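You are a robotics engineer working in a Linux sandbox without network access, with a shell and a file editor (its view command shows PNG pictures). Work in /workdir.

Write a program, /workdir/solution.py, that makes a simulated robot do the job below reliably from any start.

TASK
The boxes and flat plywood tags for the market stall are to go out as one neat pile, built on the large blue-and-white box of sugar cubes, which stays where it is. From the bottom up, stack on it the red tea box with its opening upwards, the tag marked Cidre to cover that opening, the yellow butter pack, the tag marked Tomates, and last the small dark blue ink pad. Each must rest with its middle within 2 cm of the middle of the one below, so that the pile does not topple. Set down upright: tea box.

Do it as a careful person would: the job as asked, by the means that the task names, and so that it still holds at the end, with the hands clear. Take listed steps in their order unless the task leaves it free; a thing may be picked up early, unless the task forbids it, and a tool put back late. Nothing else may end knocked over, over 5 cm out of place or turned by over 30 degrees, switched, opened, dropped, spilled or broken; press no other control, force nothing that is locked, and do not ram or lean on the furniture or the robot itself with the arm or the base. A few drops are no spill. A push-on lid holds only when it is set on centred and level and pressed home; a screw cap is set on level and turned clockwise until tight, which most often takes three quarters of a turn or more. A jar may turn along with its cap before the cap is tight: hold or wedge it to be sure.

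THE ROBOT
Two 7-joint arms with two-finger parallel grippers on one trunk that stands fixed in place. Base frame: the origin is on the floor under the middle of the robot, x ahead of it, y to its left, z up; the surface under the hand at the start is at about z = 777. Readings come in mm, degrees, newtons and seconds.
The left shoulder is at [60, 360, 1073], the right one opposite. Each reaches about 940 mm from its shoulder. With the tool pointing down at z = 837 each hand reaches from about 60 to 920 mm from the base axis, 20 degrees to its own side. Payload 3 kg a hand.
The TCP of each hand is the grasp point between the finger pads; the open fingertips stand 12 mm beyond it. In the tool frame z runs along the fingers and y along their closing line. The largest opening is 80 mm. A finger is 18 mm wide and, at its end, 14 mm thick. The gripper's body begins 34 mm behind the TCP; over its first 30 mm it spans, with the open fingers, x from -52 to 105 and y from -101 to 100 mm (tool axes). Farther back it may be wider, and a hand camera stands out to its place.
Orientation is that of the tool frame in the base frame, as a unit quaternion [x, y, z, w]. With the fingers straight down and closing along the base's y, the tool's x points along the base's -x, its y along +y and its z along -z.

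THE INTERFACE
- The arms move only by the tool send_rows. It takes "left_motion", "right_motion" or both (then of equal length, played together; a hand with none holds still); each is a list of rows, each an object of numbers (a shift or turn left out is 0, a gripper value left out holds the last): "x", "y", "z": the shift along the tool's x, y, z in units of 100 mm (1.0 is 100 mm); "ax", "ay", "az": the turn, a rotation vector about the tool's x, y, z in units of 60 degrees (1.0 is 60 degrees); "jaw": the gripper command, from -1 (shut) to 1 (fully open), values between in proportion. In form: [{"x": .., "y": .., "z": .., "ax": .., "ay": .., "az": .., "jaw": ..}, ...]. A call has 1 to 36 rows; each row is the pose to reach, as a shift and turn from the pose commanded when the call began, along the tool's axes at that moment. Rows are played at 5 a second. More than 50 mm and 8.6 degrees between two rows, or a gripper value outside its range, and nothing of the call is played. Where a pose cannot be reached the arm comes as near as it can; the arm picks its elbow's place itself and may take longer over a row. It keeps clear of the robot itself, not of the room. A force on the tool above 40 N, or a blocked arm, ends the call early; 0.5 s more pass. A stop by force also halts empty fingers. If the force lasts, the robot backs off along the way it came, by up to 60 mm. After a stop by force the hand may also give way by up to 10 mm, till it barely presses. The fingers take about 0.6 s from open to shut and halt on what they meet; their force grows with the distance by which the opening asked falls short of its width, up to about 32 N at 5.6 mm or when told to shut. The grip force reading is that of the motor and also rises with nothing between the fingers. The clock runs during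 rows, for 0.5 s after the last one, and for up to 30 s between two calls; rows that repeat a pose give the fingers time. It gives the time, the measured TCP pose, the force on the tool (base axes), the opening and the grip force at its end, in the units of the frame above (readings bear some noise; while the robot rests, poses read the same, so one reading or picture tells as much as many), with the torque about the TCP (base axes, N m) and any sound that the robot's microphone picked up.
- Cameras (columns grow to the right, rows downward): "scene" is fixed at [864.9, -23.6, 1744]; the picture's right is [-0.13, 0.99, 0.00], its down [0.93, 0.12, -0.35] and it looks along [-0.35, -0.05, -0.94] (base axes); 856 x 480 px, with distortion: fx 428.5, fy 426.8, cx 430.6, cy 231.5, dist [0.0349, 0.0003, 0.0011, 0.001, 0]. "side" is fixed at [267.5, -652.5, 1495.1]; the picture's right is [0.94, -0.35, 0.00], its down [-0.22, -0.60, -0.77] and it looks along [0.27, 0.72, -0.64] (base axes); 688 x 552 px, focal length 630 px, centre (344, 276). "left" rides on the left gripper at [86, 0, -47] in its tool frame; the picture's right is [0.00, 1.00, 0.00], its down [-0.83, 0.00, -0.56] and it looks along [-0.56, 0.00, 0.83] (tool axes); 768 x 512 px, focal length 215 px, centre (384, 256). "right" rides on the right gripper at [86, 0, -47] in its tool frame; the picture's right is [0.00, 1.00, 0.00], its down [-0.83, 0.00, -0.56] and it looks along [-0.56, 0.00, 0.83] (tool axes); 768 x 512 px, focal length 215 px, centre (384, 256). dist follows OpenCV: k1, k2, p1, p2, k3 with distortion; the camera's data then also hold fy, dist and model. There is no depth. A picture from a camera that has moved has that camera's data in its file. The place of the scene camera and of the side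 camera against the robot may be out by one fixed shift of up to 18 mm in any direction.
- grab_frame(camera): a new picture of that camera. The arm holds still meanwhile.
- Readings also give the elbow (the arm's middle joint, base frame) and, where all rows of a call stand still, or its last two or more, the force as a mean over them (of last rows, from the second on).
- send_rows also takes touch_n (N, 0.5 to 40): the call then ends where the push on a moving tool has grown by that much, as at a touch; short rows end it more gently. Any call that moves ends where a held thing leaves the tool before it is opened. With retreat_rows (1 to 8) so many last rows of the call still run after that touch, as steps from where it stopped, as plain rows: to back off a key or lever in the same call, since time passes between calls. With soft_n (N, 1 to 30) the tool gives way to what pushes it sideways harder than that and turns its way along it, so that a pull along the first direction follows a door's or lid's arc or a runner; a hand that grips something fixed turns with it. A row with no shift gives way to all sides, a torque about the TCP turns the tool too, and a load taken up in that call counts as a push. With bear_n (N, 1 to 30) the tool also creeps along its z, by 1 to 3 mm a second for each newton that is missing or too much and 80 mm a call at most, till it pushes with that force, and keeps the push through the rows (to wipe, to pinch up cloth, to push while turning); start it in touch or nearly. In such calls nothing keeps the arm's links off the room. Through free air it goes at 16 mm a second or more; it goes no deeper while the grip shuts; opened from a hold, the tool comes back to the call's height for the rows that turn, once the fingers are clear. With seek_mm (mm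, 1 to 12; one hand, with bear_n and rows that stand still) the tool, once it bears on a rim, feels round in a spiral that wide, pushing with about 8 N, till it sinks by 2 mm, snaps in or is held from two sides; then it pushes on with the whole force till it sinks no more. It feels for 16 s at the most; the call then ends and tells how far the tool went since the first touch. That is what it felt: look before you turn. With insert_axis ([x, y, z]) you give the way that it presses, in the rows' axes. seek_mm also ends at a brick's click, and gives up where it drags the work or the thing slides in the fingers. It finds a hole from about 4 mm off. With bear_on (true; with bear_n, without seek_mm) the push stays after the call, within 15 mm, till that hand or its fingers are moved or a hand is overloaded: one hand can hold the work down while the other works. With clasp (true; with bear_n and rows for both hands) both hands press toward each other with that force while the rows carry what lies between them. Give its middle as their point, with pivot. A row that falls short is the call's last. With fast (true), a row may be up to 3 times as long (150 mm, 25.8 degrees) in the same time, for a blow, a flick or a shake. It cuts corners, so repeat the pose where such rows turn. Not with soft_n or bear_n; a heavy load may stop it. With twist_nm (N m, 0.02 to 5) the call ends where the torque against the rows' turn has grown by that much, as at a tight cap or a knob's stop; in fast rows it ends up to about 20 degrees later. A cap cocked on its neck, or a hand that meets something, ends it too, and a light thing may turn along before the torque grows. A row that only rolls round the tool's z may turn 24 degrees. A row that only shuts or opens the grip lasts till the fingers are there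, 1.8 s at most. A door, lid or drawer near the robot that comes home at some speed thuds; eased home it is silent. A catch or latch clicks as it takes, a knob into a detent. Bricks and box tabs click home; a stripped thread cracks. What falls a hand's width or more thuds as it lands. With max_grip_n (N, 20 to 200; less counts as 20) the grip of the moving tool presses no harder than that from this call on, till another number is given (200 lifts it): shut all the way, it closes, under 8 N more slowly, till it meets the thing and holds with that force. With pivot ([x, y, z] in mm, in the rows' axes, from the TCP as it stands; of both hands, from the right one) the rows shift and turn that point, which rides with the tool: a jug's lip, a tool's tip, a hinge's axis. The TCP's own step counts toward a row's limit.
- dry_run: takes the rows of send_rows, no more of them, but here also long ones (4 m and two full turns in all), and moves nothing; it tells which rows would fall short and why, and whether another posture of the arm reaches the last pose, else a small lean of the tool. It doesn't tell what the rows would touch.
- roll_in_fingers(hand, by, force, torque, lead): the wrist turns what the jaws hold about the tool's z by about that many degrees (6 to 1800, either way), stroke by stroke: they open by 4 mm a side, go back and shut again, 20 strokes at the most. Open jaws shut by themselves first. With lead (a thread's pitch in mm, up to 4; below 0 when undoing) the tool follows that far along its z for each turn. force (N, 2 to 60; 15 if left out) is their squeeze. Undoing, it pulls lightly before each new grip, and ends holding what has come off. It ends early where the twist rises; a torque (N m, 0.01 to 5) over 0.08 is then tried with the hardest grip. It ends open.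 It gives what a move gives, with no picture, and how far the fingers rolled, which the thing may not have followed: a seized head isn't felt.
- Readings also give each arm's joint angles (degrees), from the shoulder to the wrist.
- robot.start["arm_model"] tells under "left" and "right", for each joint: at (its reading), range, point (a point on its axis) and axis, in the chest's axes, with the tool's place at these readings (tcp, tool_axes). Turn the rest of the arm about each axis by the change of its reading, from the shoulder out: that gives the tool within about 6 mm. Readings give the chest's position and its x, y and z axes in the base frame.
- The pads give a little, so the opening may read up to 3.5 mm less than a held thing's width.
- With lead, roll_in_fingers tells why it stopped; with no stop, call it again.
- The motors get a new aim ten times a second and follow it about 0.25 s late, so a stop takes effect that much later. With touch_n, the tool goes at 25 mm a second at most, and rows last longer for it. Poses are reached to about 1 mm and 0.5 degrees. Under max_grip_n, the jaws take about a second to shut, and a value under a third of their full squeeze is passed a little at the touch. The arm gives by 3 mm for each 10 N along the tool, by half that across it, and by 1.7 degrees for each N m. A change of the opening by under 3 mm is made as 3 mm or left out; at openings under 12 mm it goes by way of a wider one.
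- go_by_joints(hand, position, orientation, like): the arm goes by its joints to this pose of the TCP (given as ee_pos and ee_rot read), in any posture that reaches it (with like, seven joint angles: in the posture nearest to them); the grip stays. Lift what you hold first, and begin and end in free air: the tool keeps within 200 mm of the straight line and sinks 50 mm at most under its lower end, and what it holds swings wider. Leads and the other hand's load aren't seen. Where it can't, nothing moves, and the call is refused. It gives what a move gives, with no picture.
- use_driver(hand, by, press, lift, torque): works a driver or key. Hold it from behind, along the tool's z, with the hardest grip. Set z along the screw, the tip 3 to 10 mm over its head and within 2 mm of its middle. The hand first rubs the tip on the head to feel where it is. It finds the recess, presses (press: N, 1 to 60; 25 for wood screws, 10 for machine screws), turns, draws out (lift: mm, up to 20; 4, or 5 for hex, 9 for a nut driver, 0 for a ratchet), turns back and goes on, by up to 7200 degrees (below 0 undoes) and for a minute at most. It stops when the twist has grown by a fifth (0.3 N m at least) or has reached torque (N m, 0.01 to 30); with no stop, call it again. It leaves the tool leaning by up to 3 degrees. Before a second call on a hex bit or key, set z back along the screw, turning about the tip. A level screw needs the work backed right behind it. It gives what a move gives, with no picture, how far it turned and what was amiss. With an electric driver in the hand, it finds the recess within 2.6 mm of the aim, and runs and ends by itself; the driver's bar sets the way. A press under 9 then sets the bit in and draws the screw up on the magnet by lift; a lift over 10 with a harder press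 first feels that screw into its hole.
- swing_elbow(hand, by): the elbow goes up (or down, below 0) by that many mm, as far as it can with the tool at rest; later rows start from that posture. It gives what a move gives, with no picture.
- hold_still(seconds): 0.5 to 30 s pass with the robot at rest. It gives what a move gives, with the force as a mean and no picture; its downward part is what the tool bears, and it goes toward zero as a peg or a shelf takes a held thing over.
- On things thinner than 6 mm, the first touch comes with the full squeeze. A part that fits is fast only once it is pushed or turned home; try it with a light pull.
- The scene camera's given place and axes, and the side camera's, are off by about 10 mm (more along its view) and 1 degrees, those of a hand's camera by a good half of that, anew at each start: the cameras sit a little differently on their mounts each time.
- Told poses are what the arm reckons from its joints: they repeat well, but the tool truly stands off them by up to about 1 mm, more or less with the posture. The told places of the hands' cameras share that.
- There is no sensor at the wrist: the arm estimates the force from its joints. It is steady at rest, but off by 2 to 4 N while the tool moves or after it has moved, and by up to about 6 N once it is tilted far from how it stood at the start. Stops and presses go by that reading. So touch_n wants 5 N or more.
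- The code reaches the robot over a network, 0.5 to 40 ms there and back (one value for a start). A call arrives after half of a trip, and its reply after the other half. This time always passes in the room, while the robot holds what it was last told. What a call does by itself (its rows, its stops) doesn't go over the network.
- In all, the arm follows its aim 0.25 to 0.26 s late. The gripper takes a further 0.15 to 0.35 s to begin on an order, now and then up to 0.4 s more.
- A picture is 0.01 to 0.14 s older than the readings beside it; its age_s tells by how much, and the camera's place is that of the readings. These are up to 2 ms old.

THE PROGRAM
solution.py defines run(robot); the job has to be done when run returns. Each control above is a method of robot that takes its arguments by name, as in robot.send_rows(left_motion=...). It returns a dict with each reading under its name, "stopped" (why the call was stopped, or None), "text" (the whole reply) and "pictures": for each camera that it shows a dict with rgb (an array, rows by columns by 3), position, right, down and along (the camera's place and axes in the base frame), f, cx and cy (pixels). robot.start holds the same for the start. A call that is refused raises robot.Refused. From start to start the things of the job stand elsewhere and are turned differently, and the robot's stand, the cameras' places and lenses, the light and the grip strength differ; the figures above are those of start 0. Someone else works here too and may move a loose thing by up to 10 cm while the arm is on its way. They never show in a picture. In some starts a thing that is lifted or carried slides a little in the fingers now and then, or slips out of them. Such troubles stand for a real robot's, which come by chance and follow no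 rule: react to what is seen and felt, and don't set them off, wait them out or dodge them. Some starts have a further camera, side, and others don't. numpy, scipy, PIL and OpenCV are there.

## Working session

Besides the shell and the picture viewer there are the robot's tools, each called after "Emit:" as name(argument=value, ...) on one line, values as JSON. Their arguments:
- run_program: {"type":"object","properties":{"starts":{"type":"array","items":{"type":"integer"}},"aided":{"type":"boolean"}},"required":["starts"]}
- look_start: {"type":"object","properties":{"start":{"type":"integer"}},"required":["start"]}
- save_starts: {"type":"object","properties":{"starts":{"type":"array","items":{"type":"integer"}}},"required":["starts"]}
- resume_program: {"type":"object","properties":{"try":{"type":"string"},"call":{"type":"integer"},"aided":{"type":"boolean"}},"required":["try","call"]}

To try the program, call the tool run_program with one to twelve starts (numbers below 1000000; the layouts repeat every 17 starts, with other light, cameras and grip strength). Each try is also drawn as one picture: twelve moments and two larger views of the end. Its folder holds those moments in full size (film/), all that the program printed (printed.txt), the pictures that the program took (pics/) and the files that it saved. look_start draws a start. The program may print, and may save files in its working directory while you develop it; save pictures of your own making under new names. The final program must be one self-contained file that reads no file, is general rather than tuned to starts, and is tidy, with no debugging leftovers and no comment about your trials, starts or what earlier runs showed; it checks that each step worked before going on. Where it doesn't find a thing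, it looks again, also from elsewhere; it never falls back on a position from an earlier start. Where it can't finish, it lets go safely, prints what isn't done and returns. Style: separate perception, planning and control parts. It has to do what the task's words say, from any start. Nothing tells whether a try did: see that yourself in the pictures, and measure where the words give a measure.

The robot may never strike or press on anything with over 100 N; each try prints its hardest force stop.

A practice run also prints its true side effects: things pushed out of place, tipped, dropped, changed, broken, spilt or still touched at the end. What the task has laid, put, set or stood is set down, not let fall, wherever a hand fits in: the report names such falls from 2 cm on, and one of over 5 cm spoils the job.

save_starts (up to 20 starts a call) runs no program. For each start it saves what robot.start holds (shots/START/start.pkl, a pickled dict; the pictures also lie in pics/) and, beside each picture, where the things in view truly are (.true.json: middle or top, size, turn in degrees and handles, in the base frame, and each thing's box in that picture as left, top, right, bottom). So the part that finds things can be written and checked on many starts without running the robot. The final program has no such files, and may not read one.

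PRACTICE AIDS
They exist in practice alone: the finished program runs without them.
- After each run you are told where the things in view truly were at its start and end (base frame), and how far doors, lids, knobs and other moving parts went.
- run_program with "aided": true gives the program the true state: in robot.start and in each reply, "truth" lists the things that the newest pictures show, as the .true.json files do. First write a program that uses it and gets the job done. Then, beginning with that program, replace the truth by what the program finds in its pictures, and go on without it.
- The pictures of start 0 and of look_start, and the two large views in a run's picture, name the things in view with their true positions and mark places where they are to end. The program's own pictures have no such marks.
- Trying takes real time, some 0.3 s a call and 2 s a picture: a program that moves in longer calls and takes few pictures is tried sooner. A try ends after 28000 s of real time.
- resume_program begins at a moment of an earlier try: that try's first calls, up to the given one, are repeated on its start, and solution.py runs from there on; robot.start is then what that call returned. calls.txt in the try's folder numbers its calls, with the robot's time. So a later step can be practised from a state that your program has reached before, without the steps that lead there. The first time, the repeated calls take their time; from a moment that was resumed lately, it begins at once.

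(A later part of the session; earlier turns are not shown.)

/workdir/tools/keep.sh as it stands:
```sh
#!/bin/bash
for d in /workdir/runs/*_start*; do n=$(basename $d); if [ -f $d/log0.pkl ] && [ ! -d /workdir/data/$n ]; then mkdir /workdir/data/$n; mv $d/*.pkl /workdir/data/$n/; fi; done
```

View /workdir/viz/m.png

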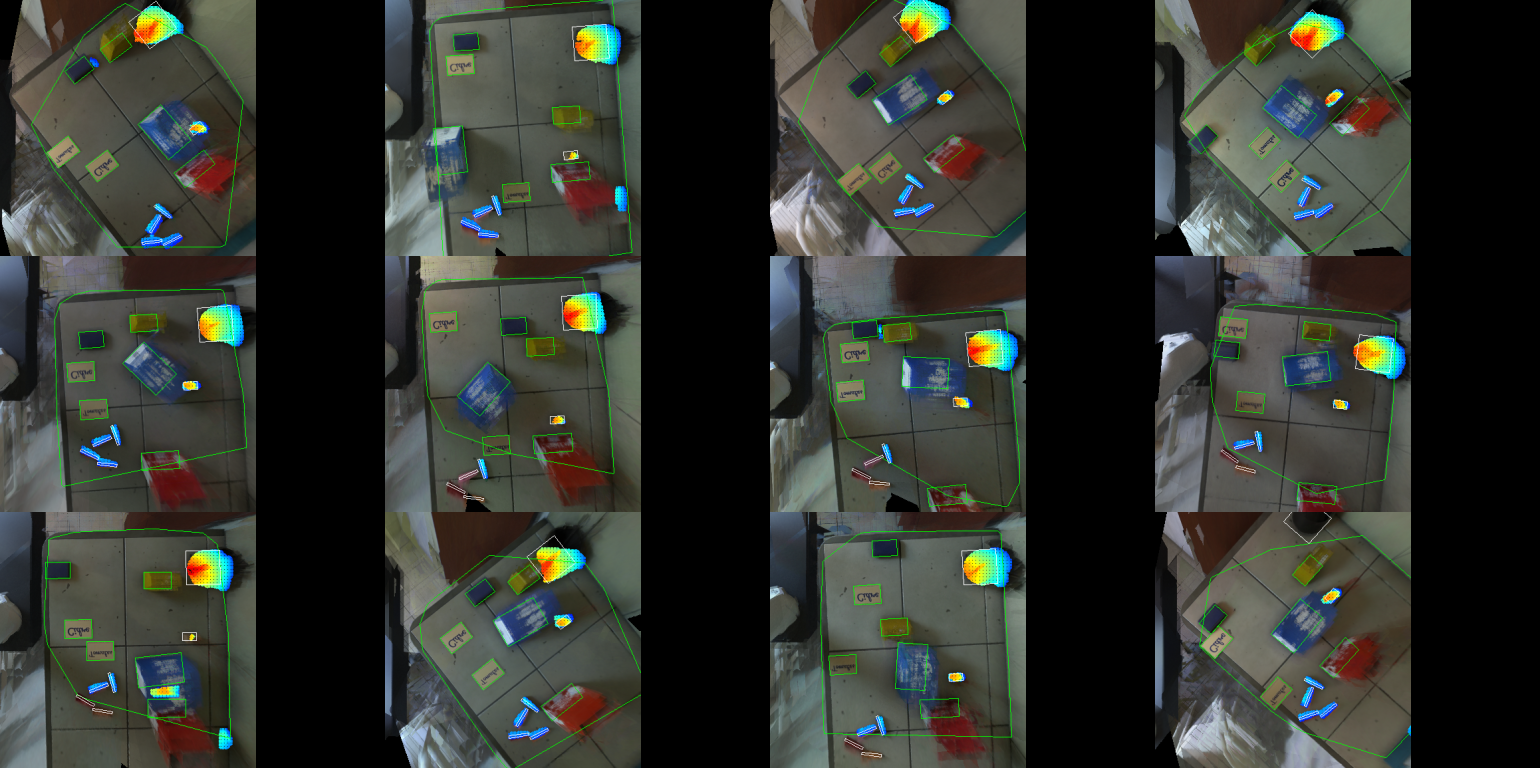

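```bash
cd /workdir && ls && wc -l src/*.py && cat tools/build.sh && cat tools/sum.sh
```

```text
data
final.py
pics
runs
shots
solution.py
src
src_bak1
src_bak2
src_bak3
start0
tools
viz
   240 src/00_head.py
   204 src/10_see.py
   472 src/15_find.py
   535 src/20_plan.py
   155 src/30_arm.py
    27 src/35_spy.py
   131 src/40_aided1.py
   105 src/40_aided2.py
   231 src/40_job.py
    71 src/50_spy.py
  2171 total
#!/bin/bash
cd /workdir; cat src/00_head.py src/10_see.py <(echo) src/15_find.py src/20_plan.py src/30_arm.py src/40_job.py > final.py
if [ "$1" = dev ]; then cat final.py src/50_spy.py > solution.py; else cp final.py solution.py; fi
python3 -c "import solution" && wc -l solution.py; awk 'length>120{print "long line",FNR,length}' final.py
#!/bin/bash
cd /workdir; tools/keep.sh
for d in runs/$1_start*; do echo "== ${d#runs/} plans: $(grep '^PLAN' $d/printed.txt | awk '{printf "%s%s ", substr($3=="tag"?$4:$3,1,3), $5=="STACK"?"":"/"$5}')"; grep 'Setback\|BIGERR\|MOVED\|dry\|CRASH\|crack\|NO PLAN\|Not stacked\|Stopping\|not found' $d/printed.txt | sed 's/; the commanded.*//; s/stopped in row//; s/Setback with the/SB/' | cut -c1-140 | head -${2:-12}; done
```

```bash
cd /workdir && cat src/00_head.py src/10_see.py
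```

```text
"""Stack the tea box, two tags, the butter pack and the ink pad on the sugar box.

Lengths are in mm and angles in degrees. Poses are 4 x 4 matrices, in the base
frame unless their name says otherwise.
"""

import contextlib
import functools
import itertools
from dataclasses import dataclass, replace

import cv2
import numpy as np
from scipy import ndimage
from scipy.optimize import least_squares
from scipy.spatial import cKDTree
from scipy.spatial.transform import Rotation

SUGAR, TEA, BUTTER, INK = "sugar box", "tea box", "butter pack", "ink pad"
CIDRE, TOMATES = "tag Cidre", "tag Tomates"
TAGS = (CIDRE, TOMATES)
PILE = (SUGAR, TEA, CIDRE, BUTTER, TOMATES, INK)
BELOW = dict(zip(PILE[1:], PILE))
SIDES = ("left", "right")

# Rough length, width and height; the pictures and the fingers refine them.
ROUGH_SIZE = {
    SUGAR: (170, 112, 54),
    TEA: (140, 66, 78),
    CIDRE: (100, 70, 3),
    BUTTER: (100, 62, 40),
    TOMATES: (100, 70, 3),
    INK: (90, 60, 14),
}
ROUGH_COUNTER_Z = 777.0


class Setback(Exception):
    """A step did not work; it may after another look."""


# ---------------------------------------------------------------------------
# Geometry
# ---------------------------------------------------------------------------


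def make_pose(position=(0, 0, 0), rotation=None):
    pose = np.eye(4)
    pose[:3, 3] = position
    if rotation is not None:
        pose[:3, :3] = rotation.as_matrix()
    return pose


def level_pose(position, yaw):
    return make_pose(position, Rotation.from_euler("z", yaw, degrees=True))


def tool_pose(position, yaw, lean=0.0):
    """Fingers down, leaning ahead by lean; the camera looks toward yaw."""
    return make_pose(position, Rotation.from_euler("ZY", [yaw, 180 - lean], degrees=True))


def tool_angles(pose):
    """The yaw and lean of a tool pose."""
    yaw = np.arctan2(-pose[0, 1], pose[1, 1])
    ahead = pose[0, 2] * np.cos(yaw) + pose[1, 2] * np.sin(yaw)
    return np.degrees(yaw), np.degrees(np.arctan2(ahead, -pose[2, 2]))


def shifted(pose, shift):
    moved = pose.copy()
    moved[..., :len(shift), 3] += shift
    return moved


def raised(pose, height):
    return shifted(pose, (0, 0, height))


def transform(pose, points):
    return points @ pose[:3, :3].T + pose[:3, 3]


def localise(pose, points):
    return (points - pose[:3, 3]) @ pose[:3, :3]


def pose_gap(first, second):
    """The distance and the angle between two poses."""
    turn = Rotation.from_matrix(first[:3, :3].T @ second[:3, :3])
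    return np.linalg.norm(first[:3, 3] - second[:3, 3]), np.degrees(turn.magnitude())


def blend(first, second, share):
    """The pose that share of the way from the first to the second."""
    change = np.linalg.inv(first) @ second
    return first @ make_pose(share * change[:3, 3], Rotation.from_matrix(change[:3, :3]) ** share)


def wrap(angle, period=360.0):
    return (angle + period / 2) % period - period / 2


def unit(vectors):
    return vectors / np.maximum(np.linalg.norm(vectors, axis=-1, keepdims=True), 1e-9)


def grid_points(*axes):
    return np.stack(np.meshgrid(*axes, indexing="ij"), axis=-1).reshape(-1, len(axes))


def box_distance(points, low, high):
    """Signed distance of points from the axis-aligned box between two corners."""
    outside = np.maximum(np.asarray(low) - points, points - np.asarray(high))
    return np.linalg.norm(np.maximum(outside, 0), axis=-1) + np.minimum(outside.max(axis=-1), 0)


@dataclass(frozen=True)
class Box:
    """A cuboid; as it lies, its own x runs along it, y across and z upward."""

    pose: np.ndarray
    size: np.ndarray

    @property
    def centre(self):
        return self.pose[:3, 3]

    @property
    def yaw(self):
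        return np.degrees(np.arctan2(self.pose[1, 0], self.pose[0, 0]))

    @property
    def tilt(self):
        return np.degrees(np.arccos(min(self.pose[2, 2], 1.0)))

    @property
    def corners(self):
        return transform(self.pose, grid_points(*[(-0.5, 0.5)] * 3) * self.size)

    @property
    def top(self):
        return self.corners[:, 2].max()

    @property
    def bottom(self):
        return self.corners[:, 2].min()

    def at(self, pose):
        return replace(self, pose=pose)

    def grown(self, growth):
        return replace(self, size=self.size + growth)

    def levelled(self):
        """The level box that holds this one."""
        pose = level_pose(self.centre, self.yaw)
        return replace(self, pose=pose, size=np.ptp(localise(pose, self.corners), axis=0).round(3))

    def distance(self, points):
        return box_distance(localise(self.pose, points), -self.size / 2, self.size / 2)

    def offset_from(self, other):
        return np.linalg.norm(self.centre[:2] - other.centre[:2])

    def parting(self, other):
        """The gap to another box, and the normal (toward this one) and offset of a plane between them."""
        axes = np.vstack([sign * box.pose[:3, :3].T for box in (self, other) for sign in (1, -1)])
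        own, others = (self.corners @ axes.T).min(axis=0), (other.corners @ axes.T).max(axis=0)
        best = np.argmax(own - others)
        return own[best] - others[best], axes[best], others[best]

    def rests_on(self, other):
        gap, normal, _ = self.parting(other)
        return gap < 8 and normal[2] > 0.7 and self.centre[2] > other.centre[2] + 1

    def may_hide(self, other, eye):
        _, normal, offset = self.parting(other)
        return eye @ normal > offset

    def surface(self, spacing=6.0):
        """Points all over the six faces."""
        counts = np.ceil(self.size / spacing).astype(int) + 1
        points = grid_points(*[np.linspace(-0.5, 0.5, count) for count in counts])
        return transform(self.pose, points[np.abs(points).max(axis=1) > 0.499] * self.size)

    def points(self):
        return self.surface()


@dataclass(frozen=True)
class Scene:
    """The job's things by name, points on all else, and the counter's outline and height.

    mishaps are the places where moves failed; doubted things did not show where they are noted.
    """

    things: dict
    clutter: np.ndarray
    outline: np.ndarray
    floor: float
    mishaps: tuple = ()
    doubted: frozenset = frozenset()

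    @property
    def missing(self):
        return [name for name in PILE if not self.has(name)]

    def has(self, name):
        return name in self.things and name not in self.doubted

    def obstacles(self, but=None):
        return np.vstack([self.clutter, *(box.points for name, box in self.things.items() if name != but)])

    def with_thing(self, name, box):
        return replace(self, things={**self.things, name: box}, doubted=self.doubted - {name})

    def without(self, *names):
        return replace(self, things={name: box for name, box in self.things.items() if name not in names})

    def extended(self, places):
        """The scene with these places taken into the counter's outline."""
        return replace(self, outline=cv2.convexHull(np.float32([*self.outline, *places]))[:, 0])

    def is_burdened(self, name):
        return any(other.rests_on(self.things[name]) for other in self.without(name).things.values())

    def depth(self, position):
        """How far a position lies inside the counter's outline."""
        return cv2.pointPolygonTest(np.float32(self.outline), tuple(map(float, position[:2])), True)


def unexplored(middle):
    """A bare, wide counter of about the right height."""
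    square = middle[:2] + 550 * np.array([(1, 1), (-1, 1), (-1, -1), (1, -1)])
    return Scene({}, np.empty((0, 3)), square, ROUGH_COUNTER_Z)


# ---------------------------------------------------------------------------
# Perception
# ---------------------------------------------------------------------------


@dataclass(eq=False)
class Camera:
    """What has been learnt about one hand camera: its shift on the mount and its colour cast."""

    mount: np.ndarray
    white: np.ndarray


class View:
    """One picture of a hand camera."""

    def __init__(self, picture, camera, tool, opening):
        self.camera, self.tool, self.opening = camera, tool, opening
        self.rgb = np.ascontiguousarray(picture["rgb"], np.uint8)
        self.told = make_pose(picture["position"], Rotation.from_matrix(
            np.column_stack([picture[axis] for axis in ("right", "down", "along")])))
        self.lens = np.array([[picture["f"], 0, picture["cx"] - 0.5],
                              [0, picture.get("fy", picture["f"]), picture["cy"] - 0.5], [0, 0, 1]])

    @property
    def pose(self):
        return self.told @ self.camera.mount

    def project(self, points):
        local = localise(self.pose, points) @ self.lens.T
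        return local[..., :2] / np.maximum(local[..., 2:], 1.0)

    def shows(self, point):
        """Whether a point lies in the picture or just outside it."""
        size = np.array(self.rgb.shape[1::-1])
        return localise(self.pose, point)[2] > 10 and (np.abs(self.project(point) - size / 2) < 0.55 * size).all()

    def mask_without(self, boxes):
        """A picture that is 1 where neither the gripper's body nor one of the boxes shows."""
        mask = np.zeros(self.rgb.shape[:2], np.uint8)
        mask[1:int(0.86 * len(mask)), 1:-1] = 1
        for box in boxes:
            points = box.surface(20)
            points = points[localise(self.pose, points)[:, 2] > 5]
            if len(points):
                cv2.fillConvexPoly(mask, cv2.convexHull(np.int32(self.project(points).round())), 0)
        return mask

    def fingers(self):
        """Boxes round the tips and the roots of this hand's fingers."""
        parts = ((np.array([22, 18, 23]), 3), (np.array([24, 23, 10]), -13), (np.array([26, 30, 28]), -32))
        return [Box(self.tool @ make_pose((0, side * (self.opening + size[1] - 3) / 2, height)), size)
                for side in (1, -1) for size, height in parts]

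    def unmasked(self):
        return self.mask_without(self.fingers)

    def colours(self):
        """Red over green, blue over green and brightness, as logarithms and against the counter's grey."""
        smooth = cv2.GaussianBlur(np.float32(self.rgb), (0, 0), 0.8)
        red, green, blue = cv2.split(np.log((smooth + 4) / np.float32(self.camera.white + 4)))
        return red - green, blue - green, np.maximum.reduce([red, green, blue])

    def from_above(self, image, grid, height):
        """The image as it looks from above if all that it shows lies at this height."""
        plane = np.array([[grid.step, 0, 0], [0, grid.step, 0], [*grid.origin, height] - self.pose[:3, 3]])
        mapping = self.lens @ (plane @ self.pose[:3, :3]).T
        warped = cv2.warpPerspective(image, mapping, (grid.count,) * 2, flags=cv2.INTER_LINEAR | cv2.WARP_INVERSE_MAP)
        cells = np.arange(grid.count)
        warped[mapping[2, 0] * cells + mapping[2, 1] * cells[:, None] + mapping[2, 2] < 1] = 0
        return warped


@dataclass(frozen=True)
class Grid:
    """A square map of the counter; its columns run along x and its rows along y."""

    middle: np.ndarray
    radius: float
    step: float

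    @property
    def origin(self):
        return self.middle[:2] - self.radius

    @property
    def count(self):
        return int(2 * self.radius / self.step) + 1

    def place(self, cells):
        return self.origin + self.step * np.asarray(cells)

    def cells(self, places):
        return np.int32(np.clip((places[..., :2] - self.origin) / self.step + 0.5, 0, self.count - 1))


def landmarks(view, grid, height):
    """Places on the counter, rays (camera frame) and descriptors of a view's distinct spots."""
    grey = cv2.createCLAHE(3.0, (6, 4)).apply(cv2.cvtColor(view.rgb, cv2.COLOR_RGB2GRAY))
    mask = cv2.erode(view.from_above(view.unmasked, grid, height), np.ones((9, 9), np.uint8))
    image = view.from_above(grey, grid, height)
    sift = cv2.SIFT_create(1500, contrastThreshold=0.02)
    upright = {spot.pt: cv2.KeyPoint(*spot.pt, spot.size, 0, 0, spot.octave) for spot in sift.detect(image, mask)}
    spots, descriptors = sift.compute(image, list(upright.values()))
    places = grid.place(np.reshape([spot.pt for spot in spots], (-1, 2)))
    rays = unit(localise(view.pose, np.column_stack([places, np.full(len(places), height)])))
    return places, rays, descriptors


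def match_landmarks(views, grid, height):
    """For each spot found in two views: the indices of those views and its ray in each."""
    found = [landmarks(view, grid, height) for view in views]
    indices, rays = [], []
    for (a, first), (b, second) in itertools.combinations(enumerate(found), 2):
        if min(len(first[0]), len(second[0])) < 2:
            continue
        nearby = np.uint8(np.linalg.norm(first[0][:, None] - second[0], axis=-1) < 90)
        for pair in cv2.BFMatcher().knnMatch(first[2], second[2], 2, nearby):
            if len(pair) == 2 and pair[0].distance < min(0.7 * pair[1].distance, 280):
                indices.append((a, b))
                rays.append((first[1][pair[0].queryIdx], second[1][pair[0].trainIdx]))
    return np.array(indices), np.array(rays)


def triangulate(poses, rays):
    """Where pairs of rays meet, by what angle (radians) they miss each other, and the sine between them."""
    origins, ways = poses[..., :3, 3], np.einsum("npij,npj->npi", poses[..., :3, :3], rays)
    across = np.cross(ways[:, 0], ways[:, 1])
    sine = np.maximum(np.linalg.norm(across, axis=1), 1e-6)
    base = origins[:, 1] - origins[:, 0]
    ranges = (np.cross(base[:, None], ways[:, ::-1]) * across[:, None]).sum(-1) / sine[:, None] ** 2
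    miss = (base * across).sum(-1) / sine / np.maximum(np.linalg.norm(ranges, axis=1), 100)
    return (origins + ranges[..., None] * ways).mean(axis=1), miss, sine


def calibrate(views, middle, height):
    """Set the cameras' mounts so that the views agree; gives the landmarks that several views confirm."""
    cameras = list(dict.fromkeys(view.camera for view in views))
    indices, rays = match_landmarks(views, Grid(middle, 520, 1.25), height)
    if len(indices) < 40:
        raise Setback("the pictures show too little to calibrate the cameras")

    def meet(values):
        for camera, (shift, turn) in zip(cameras, values.reshape(-1, 2, 3)):
            camera.mount = make_pose(6 * shift, Rotation.from_rotvec(0.6 * turn, degrees=True))
        return triangulate(np.array([view.pose for view in views])[indices], rays)

    def residuals(values, scale):
        miss = meet(values)[1] / scale
        return np.concatenate([np.sign(miss) * np.sqrt(np.log1p(miss ** 2)), values])

    values = np.zeros(6 * len(cameras))
    for scale in (0.02, 0.006, 0.002):
        values = least_squares(residuals, values, args=(scale,), max_nfev=25).x
    points, miss, sine = meet(values)
    sound = (np.abs(miss) < 0.003) & (sine > 0.25)
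    points, indices = points[sound], indices[sound]
    groups = cKDTree(points).query_ball_point(points, 2.5)
    confirmed = [points[group].mean(axis=0) for group in groups if len(np.unique(indices[group])) >= 4]
    return np.reshape(confirmed, (-1, 3))


def counter_height(landmarks):
    """The height of the lowest level that many landmarks share."""
    heights = landmarks[np.abs(landmarks[:, 2] - ROUGH_COUNTER_Z) < 25, 2]
    if len(heights) < 20:
        raise Setback("the pictures show too little of the counter")
    return np.percentile(heights[np.abs(heights - np.median(heights)) < 5], 5) - 0.5


def agreed_edges(views, grid, height):
    """For each cell, how well (0 to 1) the views agree on an edge there at this height."""
    ways, seen = 0, 0
    for view in views:
        grey = np.log(cv2.cvtColor(view.rgb, cv2.COLOR_RGB2GRAY) + np.float32(12))
        plan = view.from_above(cv2.GaussianBlur(grey, (0, 0), 0.7), grid, height)
        plan = cv2.GaussianBlur(plan, (0, 0), 0.8) - cv2.GaussianBlur(plan, (0, 0), 3)
        slope = cv2.Sobel(plan, -1, 1, 0) + 1j * cv2.Sobel(plan, -1, 0, 1)
        mask = cv2.erode(view.from_above(view.unmasked, grid, height), np.ones((9, 9), np.uint8))
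        ways, seen = ways + mask * slope / np.hypot(np.abs(slope), 0.04), seen + mask
    return np.abs(ways) / np.maximum(seen, 7)


def counter_outline(views, middle, height):
    """The convex outline of the joints, stains and rims that lie at the counter's height."""
    grid = Grid(middle, 560, 2.0)
    lower, level, higher = (agreed_edges(views, grid, height + rise) for rise in (-20, 0, 20))
    labels, _ = ndimage.label((level > 0.72) & (level > np.maximum(lower, higher) + 0.15), np.ones((3, 3)))
    cells = np.argwhere((labels > 0) & (np.bincount(labels.ravel())[labels] >= 30))
    if len(cells) < 300:
        raise Setback("the pictures show too little of the counter")
    return cv2.convexHull(np.float32(grid.place(cells[:, ::-1])))[:, 0]


def balance_white(views, grid, height):
    """Take the commonest colour within the grid, the counter's grey, as each camera's white."""
    for camera in {view.camera for view in views}:
        pixels = [view.from_above(view.rgb, grid, height)[view.from_above(view.unmasked, grid, height) > 0]
                  for view in views if view.camera is camera]
        camera.white = np.median(np.vstack(pixels), axis=0)
```

```bash
cd /workdir && cat src/15_find.py
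```

```text
def ramp(values, zero, one):
    return np.clip((values - zero) / (one - zero), 0, 1)


def any_blue(red, blue, bright):
    return ramp(blue - 0.5 * red, 0.2, 0.5) * ramp(blue, 0.1, 0.25)


def navy(red, blue, bright):
    return ramp(blue, 0.15, 0.35) * ramp(red + 0.45 * blue, -0.12, 0.0)


def scarlet(red, blue, bright):
    return ramp(red, 0.3, 0.7) * ramp(blue, -0.8, -0.5) * ramp(bright, -1.3, -0.6)


def yellow(red, blue, bright):
    return ramp(blue + red, -0.25, -0.55) * ramp(red, -0.25, -0.1)


def plywood(red, blue, bright):
    return (ramp(red - blue + 0.2 * bright, 0.06, 0.42) * ramp(blue + red, -0.5, -0.3) * ramp(blue + red, 0.25, 0.1)
            * ramp(bright, -0.8, -0.4))


def charcoal(red, blue, bright):
    return ramp(bright, -0.4, -0.9) * ramp(red - blue, 0.2, 0.0)


def colourful(red, blue, bright):
    return ramp(np.hypot(red, 0.7 * blue), 0.22, 0.34)


def black(red, blue, bright):
    return ramp(bright, -0.5, -0.9)


@dataclass(frozen=True)
class Look:
    """The tint and shape of a thing.

    Rings of four vertices, each given by its shares of the length, width and
    height, are joined by walls; after these come the base and the lid. The
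    faces whose numbers are in bare lack the tint. axes tells which of its
    usual length, width and height lie along, across and upward.
    """

    tint: object = None
    rings: tuple = ((1, 1, -0.5), (1, 1, 0.5))
    bare: tuple = ()
    axes: tuple = (0, 1, 2)

    def vertices(self):
        ring = np.array([(0.5, 0.5, 1), (-0.5, 0.5, 1), (-0.5, -0.5, 1), (0.5, -0.5, 1)])
        return np.vstack([ring * shares for shares in self.rings])

    def faces(self):
        """Vertex indices, anticlockwise as seen from outside."""
        top = len(self.vertices) - 4
        walls = [np.add(ring, (i, (i + 1) % 4, (i + 1) % 4 + 4, i + 4)) for ring in range(0, top, 4) for i in range(4)]
        return np.array([*walls, (3, 2, 1, 0), top + np.arange(4)])

    def tinted_faces(self):
        return np.delete(self.faces, list(self.bare), axis=0)


def border(faces, pixels):
    """Pairs of vertex indices round those of the faces that show, given the vertices' pixels."""
    sides = {pair for face in faces.tolist() if cv2.contourArea(np.float32(pixels[face]), True) < 0
             for pair in zip(face, face[1:] + face[:1])}
    return {pair for pair in sides if pair[::-1] not in sides}


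CUBOID = Look()
CARTON = ((0.98, 0.86, -0.5), (0.97, 0.91, 0.08), (0.92, 0.75, 0.54))
PADDED_CASE = ((1, 1, -0.5), (1, 1, 0.35), (0.9, 0.85, 0.5))

# For each thing, the ways in which it may lie, the usual one first.
LOOKS = {
    SUGAR: [Look(any_blue, bare=(1, 3))],
    TEA: [Look(scarlet, CARTON, bare=(1, 3, 9))],
    CIDRE: [Look(plywood)],
    BUTTER: [Look(yellow), Look(yellow, axes=(0, 2, 1)), Look(yellow, axes=(1, 2, 0))],
    TOMATES: [Look(plywood)],
    INK: [Look(navy, PADDED_CASE, bare=tuple(range(9))), Look(charcoal)],
}


@dataclass(frozen=True)
class Thing(Box):
    """A box that has been seen, and how it looks as it lies."""

    look: Look

    def lying_as(self, look):
        return Thing(self.pose, self.size[np.argsort(self.look.axes)][list(look.axes)], look)


def unseen(name):
    return Thing(np.eye(4), np.array(ROUGH_SIZE[name], float), LOOKS[name][0])


# How far a fit may shift (3), turn (3) and stretch (3) a box, along its own axes.
RESTING = np.array([15, 15, 0, 0, 0, 15, 0, 0, 0])
LOOSE = np.array([15, 15, 10, 15, 15, 15, 0, 0, 0])
UNMEASURED = np.array([15, 15, 0, 0, 0, 15, 0.03, 0.03, 0.03])
PINCHED = np.array([10, 0.3, 10, 1, 8, 0.5, 0, 0, 0])

# Merits of a sighting.
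FAIR, LIKELY, CREDIBLE, CERTAIN = 0.85, 1.0, 1.08, 1.33


def vary(poses, changes):
    """Poses, each shifted and turned along its own axes."""
    steps = np.zeros(changes.shape[:-1] + (4, 4)) + np.eye(4)
    steps[..., :3, 3] = changes[..., :3]
    steps[..., :3, :3] = Rotation.from_rotvec(changes[..., 3:6], degrees=True).as_matrix()
    return poses @ steps


def sample(image, pixels):
    """An image's values at an array of pixel positions."""
    flat = np.float32(np.clip(pixels, -1, 9999)).reshape(len(pixels), -1, 2)
    values = cv2.remap(image, flat, None, cv2.INTER_LINEAR, borderMode=cv2.BORDER_REPLICATE)
    return values.reshape(pixels.shape[:-1] + image.shape[2:])


def sum_within(row_sums, polygons):
    """An image's sum within each convex, anticlockwise polygon, from its running sums along the rows."""
    x, y = np.moveaxis(polygons, (-1, -2), (0, 1))[..., None]
    top, bottom = np.clip([y.min(axis=0), y.max(axis=0)], 0, len(row_sums))
    rows = top + (bottom - top) * np.arange(0.05, 1, 0.1, dtype=np.float32)
    fall = np.roll(y, -1, axis=0) - y + 1e-6
    columns = x + (rows - y) * ((np.roll(x, -1, axis=0) - x) / fall)
    left, right = np.where(fall > 0, columns, -np.inf).max(axis=0), np.where(fall > 0, np.inf, columns).min(axis=0)
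    before, through = (sample(row_sums, np.stack([ends, rows], axis=-1)) for ends in (left, right))
    return np.maximum(through - before, 0).mean(axis=-2) * (bottom - top)


class Clue:
    """What one view shows of a thing that is near a guess, among other things that may hide it."""

    def __init__(self, view, guess, others):
        self.view, self.look = view, guess.look
        screens = [*view.fingers, *(other.grown(4) for other in others)]
        self.open = np.float32(view.mask_without(box for box in screens if box.may_hide(guess, view.pose[:3, 3])))
        self.pixel_size = max(localise(view.pose, guess.centre)[2], 40) / view.lens[0, 0]
        tint = self.look.tint(*view.colours)
        window = view.project(guess.centre) + grid_points(*[np.linspace(-85, 85, 30)] * 2) / self.pixel_size
        faint, strong = np.percentile(sample(tint, window), (40, 94))
        self.tint = np.float32(ramp(tint, min(faint, 0.5), max(strong, min(faint, 0.5) + 0.4)))
        self.sums = np.cumsum(weighted(self.tint, self.open), axis=1)

    def areas(self, look, poses, size, zoom=1.0):
        """For each pose, how much (square mm) of the faces shows with the right tint, and at all."""
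        pixels = self.view.project((look.vertices * size) @ poses[:, :3, :3].swapaxes(1, 2) + poses[:, None, :3, 3])
        pixels += (zoom - 1) * (pixels - np.median(pixels, axis=1, keepdims=True))
        return sum_within(self.sums, np.float32(pixels)[:, look.tinted_faces]).sum(axis=1).T * self.pixel_size ** 2

    def _border_points(self, box):
        """Points on a box's border as shares of its size, their normals, and whether the tint ends there."""
        vertices = self.look.vertices
        pixels = self.view.project(transform(box.pose, vertices * box.size))
        tinted = border(self.look.tinted_faces, pixels)
        rows = []
        for first, last in sorted(tinted | border(self.look.faces, pixels)):
            course = pixels[last] - pixels[first]
            count = int(min(np.linalg.norm((vertices[last] - vertices[first]) * box.size) / 4, np.hypot(*course) / 3))
            normal = unit(course)[::-1] * (-1, 1)
            rows += [(*share, *normal, (first, last) in tinted)
                     for share in np.linspace(vertices[first], vertices[last], count + 2)[1:-1]]
        return np.split(np.reshape(rows, (-1, 6)), (3, 5), axis=1)

    def edges(self, box, scope):
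        """For the points of a box's border that show: shares, normals, the nearest edge and its strength."""
        shares, normals, tinted = self._border_points(box)
        if not len(shares):
            return shares, normals, normals, np.empty(0)
        points = transform(box.pose, shares * box.size)
        spread = max(scope / self.pixel_size, 1.0)
        offsets = np.arange(-2 * spread - 5, 2 * spread + 5, 0.25)
        lines = self.view.project(points)[:, None] + offsets[:, None] * normals[:, None]
        print_width = int(4 * (3 + 1.5 / self.pixel_size))
        tint = ndimage.grey_closing(sample(self.tint, lines), (1, print_width))
        colour = ndimage.grey_closing(np.log(sample(self.view.rgb, lines) + np.float32(15)), (1, print_width, 1))
        fading = np.clip(-15 * ndimage.gaussian_filter1d(tint, 5, axis=1, order=1), 0, 1)
        change = 20 * np.linalg.norm(ndimage.gaussian_filter1d(colour, 2, axis=1, order=1), axis=2)
        strength = change / (1 + change) * np.where(tinted, 0.15 + fading, 0.5)
        best = np.arange(len(lines)), (strength * np.exp(-0.5 * (offsets / spread) ** 2)).argmax(axis=1)
        seen = sample(self.open, lines[:, np.abs(offsets) < 2]).min(axis=1) > 0.5
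        seen &= localise(self.view.pose, points)[:, 2] > 10
        return shares[seen], normals[seen], lines[best][seen], strength[best][seen]


def overlap(clues, poses, size):
    """For each pose, how well (0 to 1) the thing's faces coincide with its tint in the pictures."""
    hit, shown = sum(clue.areas(clue.look, poses, size) for clue in clues)
    around = sum(clue.areas(CUBOID, poses, size, zoom=1.45)[0] for clue in clues)
    return hit / (shown + np.maximum(around - hit, 0) + 100 * len(clues))


def search(clues, box, freedom, floor, yaws=(0,)):
    """The box moved to where it overlaps best, by a random search that narrows down."""
    random = np.random.default_rng(0)
    poses = np.array([box.pose @ level_pose((0, 0, 0), yaw) for yaw in yaws])
    for spread in (1.0, 0.8, 0.6, 0.4, 0.25, 0.15):
        parents = np.repeat(poses, 130 // len(poses), axis=0)
        poses = np.vstack([poses, vary(parents, random.normal(size=(len(parents), 9)) * freedom * spread)])
        lowest = poses[:, 2, 3] - np.abs(poses[:, 2, :3]) @ box.size / 2
        poses[:, 2, 3] += np.maximum(floor - lowest, 0)
        poses = poses[np.argsort(-overlap(clues, poses, box.size))[:10]]
    return box.at(poses[0])


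def fit_edges(clues, guess, freedom, scopes=(6, 3, 1.5)):
    """The box near a guess whose border lies on the pictures' edges, and the share of it that does."""
    def varied(values):
        growth = guess.size * (values * freedom)[6:]
        return guess.grown(growth).at(raised(vary(guess.pose, values * freedom), growth[2] / 2))

    def misses(values, edges):
        box = varied(values)
        return np.concatenate([
            ((clue.view.project(transform(box.pose, shares * box.size)) - pixels) * normals).sum(axis=1)
            * min(clue.pixel_size, 1.0) for clue, (shares, normals, pixels, _) in zip(clues, edges)])

    def residuals(values, edges, weights, scope):
        miss = misses(values, edges) / (0.5 * scope)
        return np.concatenate([weights * np.sign(miss) * np.sqrt(np.log1p(miss ** 2)), values])

    values = np.zeros(len(freedom))
    for scope in scopes:
        edges = [clue.edges(varied(values), scope) for clue in clues]
        strengths = np.concatenate([strength for *_, strength in edges])
        values = least_squares(residuals, values, args=(edges, 0.5 * np.sqrt(strengths), scope), max_nfev=10).x
    met = (np.abs(misses(values, edges)) < 1.5) & (strengths > 0.15)
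    return varied(values), met.sum() / max(len(met), 12)


@dataclass(frozen=True)
class Sighting:
    """A thing, the share of its border that lies on edges, and its overlap with the right tint."""

    thing: Thing
    support: float = 0.0
    overlap: float = 0.0

    @property
    def merit(self):
        return self.support + 0.7 * self.overlap


def sight(clues, guess, freedom):
    if not clues:
        return Sighting(guess)
    thing, support = fit_edges(clues, guess, freedom)
    return Sighting(thing, support, overlap(clues, thing.pose[None], thing.size)[0])


def gather_clues(views, guess, scene):
    return [Clue(view, guess, scene.things.values()) for view in views if view.shows(guess.centre)]


def track(views, guess, freedom, scene):
    """The best sighting of a thing at or near the guess; the scene holds the other things."""
    clues = gather_clues(views, guess, scene)
    near = sight(clues, guess, freedom)
    if not clues or near.merit > CERTAIN:
        return near
    farther = sight(clues, search(clues, guess, freedom, min(scene.floor, guess.bottom)), freedom)
    return farther if farther.merit > max(near.merit + 0.1, CREDIBLE) else near


def grid_over(scene, step, margin):
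    low, high = scene.outline.min(axis=0), scene.outline.max(axis=0)
    return Grid((low + high) / 2, (high - low).max() / 2 + margin, step)


def agreed_share(views, images, grid, height, least_views):
    """For each cell, the mean of the images' first channel, given the second as its weight."""
    total, seen = cv2.split(sum(view.from_above(image, grid, height) for view, image in zip(views, images)))
    return total / np.maximum(seen, least_views)


def weighted(image, mask):
    return cv2.merge([image * mask, np.float32(mask)])


def likely_spots(views, thing, scene):
    """Places over the counter where the views agree on a patch of a thing's tint, the likeliest first."""
    grid = grid_over(scene, 6.0, 150)
    images = [cv2.blur(weighted(thing.look.tint(*view.colours), view.unmasked), (3, 3)) for view in views]
    highest = max([scene.floor] + [box.top for box in scene.things.values()])
    heights = np.arange(scene.floor, highest + 10, 12) + thing.size[2] / 2
    blur = np.sqrt(thing.size[0] * thing.size[1]) / 4 / grid.step
    layers = []
    for height in heights:
        agreed = agreed_share(views, images, grid, height, 0.4 * len(views) + 0.5) ** 2
        patches = cv2.GaussianBlur(agreed, (0, 0), blur) - cv2.GaussianBlur(agreed, (0, 0), 3 * blur)
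        layers.append(patches * (1 - (height - heights[0]) / 600))
    best, levels = np.max(layers, axis=0), np.argmax(layers, axis=0)
    peaks = np.argwhere((best == ndimage.maximum_filter(best, 9)) & (best > 0.015))
    spots = [np.array([*grid.place((column, row)), heights[levels[row, column]]])
             for row, column in sorted(peaks, key=lambda peak: -best[tuple(peak)])]
    return [spot for spot in spots if scene.depth(spot) > -150]


def sightings_near(views, thing, spot, scene, freedom):
    """Sightings of a thing that lies on the counter, on another thing or, less likely, aslant."""
    clues = gather_clues(views, Thing(make_pose(spot), np.ones(3), thing.look), scene)
    if not clues:
        return
    yaws = range(0, 180, 15)
    tops = [box.top for box in scene.things.values() if box.distance(np.array([*spot[:2], box.centre[2]])) < 15]
    for ground in (scene.floor, *tops):
        guess = thing.at(make_pose((*spot[:2], ground + thing.size[2] / 2)))
        yield sight(clues, search(clues, guess, RESTING, scene.floor, yaws), freedom)
    aslant = sight(clues, search(clues, thing.at(make_pose(spot)), LOOSE, scene.floor, yaws), LOOSE)
    yield replace(aslant, support=aslant.support - 0.1)


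def is_plausible(thing, scene):
    """Whether a thing rests on something, cuts through nothing and is not just a known thing again."""
    gaps = [thing.bottom - scene.floor] + [thing.parting(other)[0] for other in scene.things.values()]
    twins = [other for other in scene.things.values() if other.look.tint is thing.look.tint]
    return -7 < min(gaps) < 14 and all(np.linalg.norm(twin.centre - thing.centre) > 15 for twin in twins)


def find(views, ways_to_lie, scene, freedom=RESTING):
    """The best sighting of a thing anywhere over the counter; the scene holds the other things."""
    best = Sighting(ways_to_lie[0])
    for thing in ways_to_lie:
        for spot in likely_spots(views, thing, scene)[:7]:
            for sighting in sightings_near(views, thing, spot, scene, freedom):
                if sighting.merit > best.merit and is_plausible(sighting.thing, scene):
                    best = sighting
                if best.merit > CERTAIN:
                    return best
    return best


def lettering_aspect(views, tag, scene):
    """How many times as long as high the word on a tag is, or None if it shows none."""
    along, across = np.linspace(-0.43, 0.43, 87) * tag.size[0], np.linspace(-0.4, 0.4, 57) * tag.size[1]
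    points = grid_points(along, across, (tag.size[2] / 2,))
    total, weights = 0, 1e-9
    for clue in gather_clues(views, tag, scene):
        pixels = clue.view.project(transform(tag.pose, points))
        shade = np.log(sample(clue.view.rgb, pixels)[:, 0] + 10.0).reshape(len(along), len(across))
        weight = sample(clue.open, pixels) / clue.pixel_size ** 2
        total, weights = total + weight * ndimage.black_tophat(shade, 11).ravel(), weights + weight
    darkness = total / weights
    strokes = points[darkness > max(0.5 * np.percentile(darkness, 98), 0.15)]
    return strokes[:, 0].std() / strokes[:, 1].std() if len(strokes) > 150 else None


class ClutterMap:
    """Sums up for each cell over the counter, near views weighing more, how coloured and how black it shows."""

    def __init__(self, scene):
        self.grid, self.heights = grid_over(scene, 3.0, 50), scene.floor + np.arange(3, 100, 5)
        self.counter = cv2.fillConvexPoly(np.zeros((self.grid.count,) * 2, np.uint8), self.grid.cells(scene.outline), 1)
        self.sums = np.zeros((len(self.heights), *self.counter.shape, 3), np.float32)

    def add(self, views, scene):
        places = self.grid.place(np.indices(self.counter.shape).T)
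        for view in views:
            mask = view.mask_without([*view.fingers, *(box.grown(10) for box in scene.things.values())])
            image = cv2.merge([colourful(*view.colours) * mask, black(*view.colours) * mask, np.float32(mask)])
            weight = np.float32(0.5 + ramp(np.linalg.norm(places - view.pose[:2, 3], axis=-1, keepdims=True), 450, 150))
            for layer, height in zip(self.sums, self.heights):
                layer += weight * view.from_above(image, self.grid, height)

    def _bodies(self, channel, least_size, least_below, most_above):
        shares = self.sums[..., channel] / np.maximum(self.sums[..., 2], 3)
        agreed = (shares > 0.72) & (np.minimum.accumulate(shares) > least_below) & (shares[-1] <= most_above)
        cores = ndimage.minimum_filter(agreed, least_size)
        cores = ndimage.binary_dilation(cores & ndimage.binary_erosion(self.counter, iterations=5), None, 15, cores)
        return agreed & ndimage.maximum_filter(cores, np.add(least_size, 2))

    def points(self):
        """Points on whatever else stands on the counter: low coloured things, and black ones too bulky for shadows."""
        solid = self._bodies(0, (2, 3, 3), 0.2, 0.6) | self._bodies(1, (6, 7, 7), 0.6, 1.0)
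        solid = np.logical_or.accumulate(solid[::-1])[::-1]
        cells = np.argwhere(solid & ~ndimage.binary_erosion(solid, border_value=1))
        return np.column_stack([self.grid.place(cells[:, :0:-1]), self.heights[cells[:, 0]] + 2])


def rough_middle(views):
    """About where the things lie, from views that are not yet calibrated."""
    between_hands = np.mean([view.tool[:3, 3] for view in views], axis=0)
    balance_white(views, Grid(1.3 * between_hands, 300, 10), ROUGH_COUNTER_Z)
    spots = [spot for name in PILE for spot in likely_spots(views, unseen(name), unexplored(between_hands))[:1]]
    spots = np.array([between_hands, *spots])[:, :2]
    distances = np.linalg.norm(spots - np.median(spots, axis=0), axis=1)
    return spots[distances <= max(550, distances.min())].mean(axis=0)


def map_counter(views, middle):
    """Calibrate the cameras by the views, and give the bare counter."""
    floor = counter_height(calibrate(views, middle, ROUGH_COUNTER_Z))
    balance_white(views, Grid(middle, 200, 5), floor)
    return Scene({}, np.empty((0, 3)), counter_outline(views, middle, floor), floor)


def name_tags(views, scene):
    """The scene with the tags' names exchanged if the longer word, Tomates, is on the wrong one."""
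    evidence = 0.0
    for name, sign in ((CIDRE, 1), (TOMATES, -1)):
        if scene.has(name) and (aspect := lettering_aspect(views, scene.things[name], scene.without(name))):
            evidence += sign * np.log(aspect / 3.4)
    names = {CIDRE: TOMATES, TOMATES: CIDRE} if evidence > 0 else {}
    return replace(scene, things={names.get(name, name): thing for name, thing in scene.things.items()},
                   doubted=frozenset(names.get(name, name) for name in scene.doubted))


def add_missing(views, scene, last_seen):
    """The scene with those of its missing things that the views show."""
    missing = scene.missing
    for name in sorted(missing, key=lambda name: (name in scene.doubted, name in TAGS)):
        if name in scene.doubted and scene.is_burdened(name):
            continue
        thing, freedom = (last_seen[name], RESTING) if name in last_seen else (unseen(name), UNMEASURED)
        sighting = find(views, [thing.lying_as(look) for look in LOOKS[name]], scene.without(name), freedom)
        strayed = (name in last_seen) * ramp(scene.depth(sighting.thing.centre), 0, -50)
        if sighting.merit > LIKELY + 0.2 * strayed:
            scene = scene.with_thing(name, sighting.thing).extended([sighting.thing.centre[:2]])
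    return name_tags(views, scene) if set(TAGS) <= set(missing) else scene


def recheck(views, scene, name):
    """The best sighting of a thing about where the scene has it."""
    thing = scene.things[name]
    return track(views, thing, RESTING if thing.tilt < 0.1 else LOOSE, scene.without(name))


def review(views, scene, place):
    """The scene with the things round a place as the views show them; those that should show and don't are doubted."""
    for name in sorted(scene.things, key=lambda name: -scene.things[name].top):
        if np.linalg.norm(scene.things[name].centre[:2] - place[:2]) < 220:
            sighting = recheck(views, scene, name)
            if scene.is_burdened(name):
                scene = scene.with_thing(name, sighting.thing if sighting.merit > CERTAIN else scene.things[name])
            elif sighting.merit > FAIR:
                scene = scene.with_thing(name, sighting.thing)
            else:
                scene = replace(scene, doubted=scene.doubted | {name})
    return scene


def bring_up_to_date(views, scene, place, last_seen):
    """Find and review by turns, since a thing that has moved may hide or uncover others."""
    scene = add_missing(views, scene, last_seen)
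    for _ in PILE:
        reviewed = review(views, scene, place)
        scene = add_missing(views, reviewed, last_seen) if reviewed.doubted - scene.doubted else reviewed
        if scene.missing == reviewed.missing:
            break
    return scene


def held_as_seen(view, expected, scene):
    """A thing between the fingers: as expected, unless the view shows that it has slid."""
    sighting = track([view], expected, PINCHED, scene)
    distance, angle = pose_gap(sighting.thing.pose, expected.pose)
    return sighting.thing if sighting.merit > CREDIBLE and (distance > 8 or angle > 7) else expected
```

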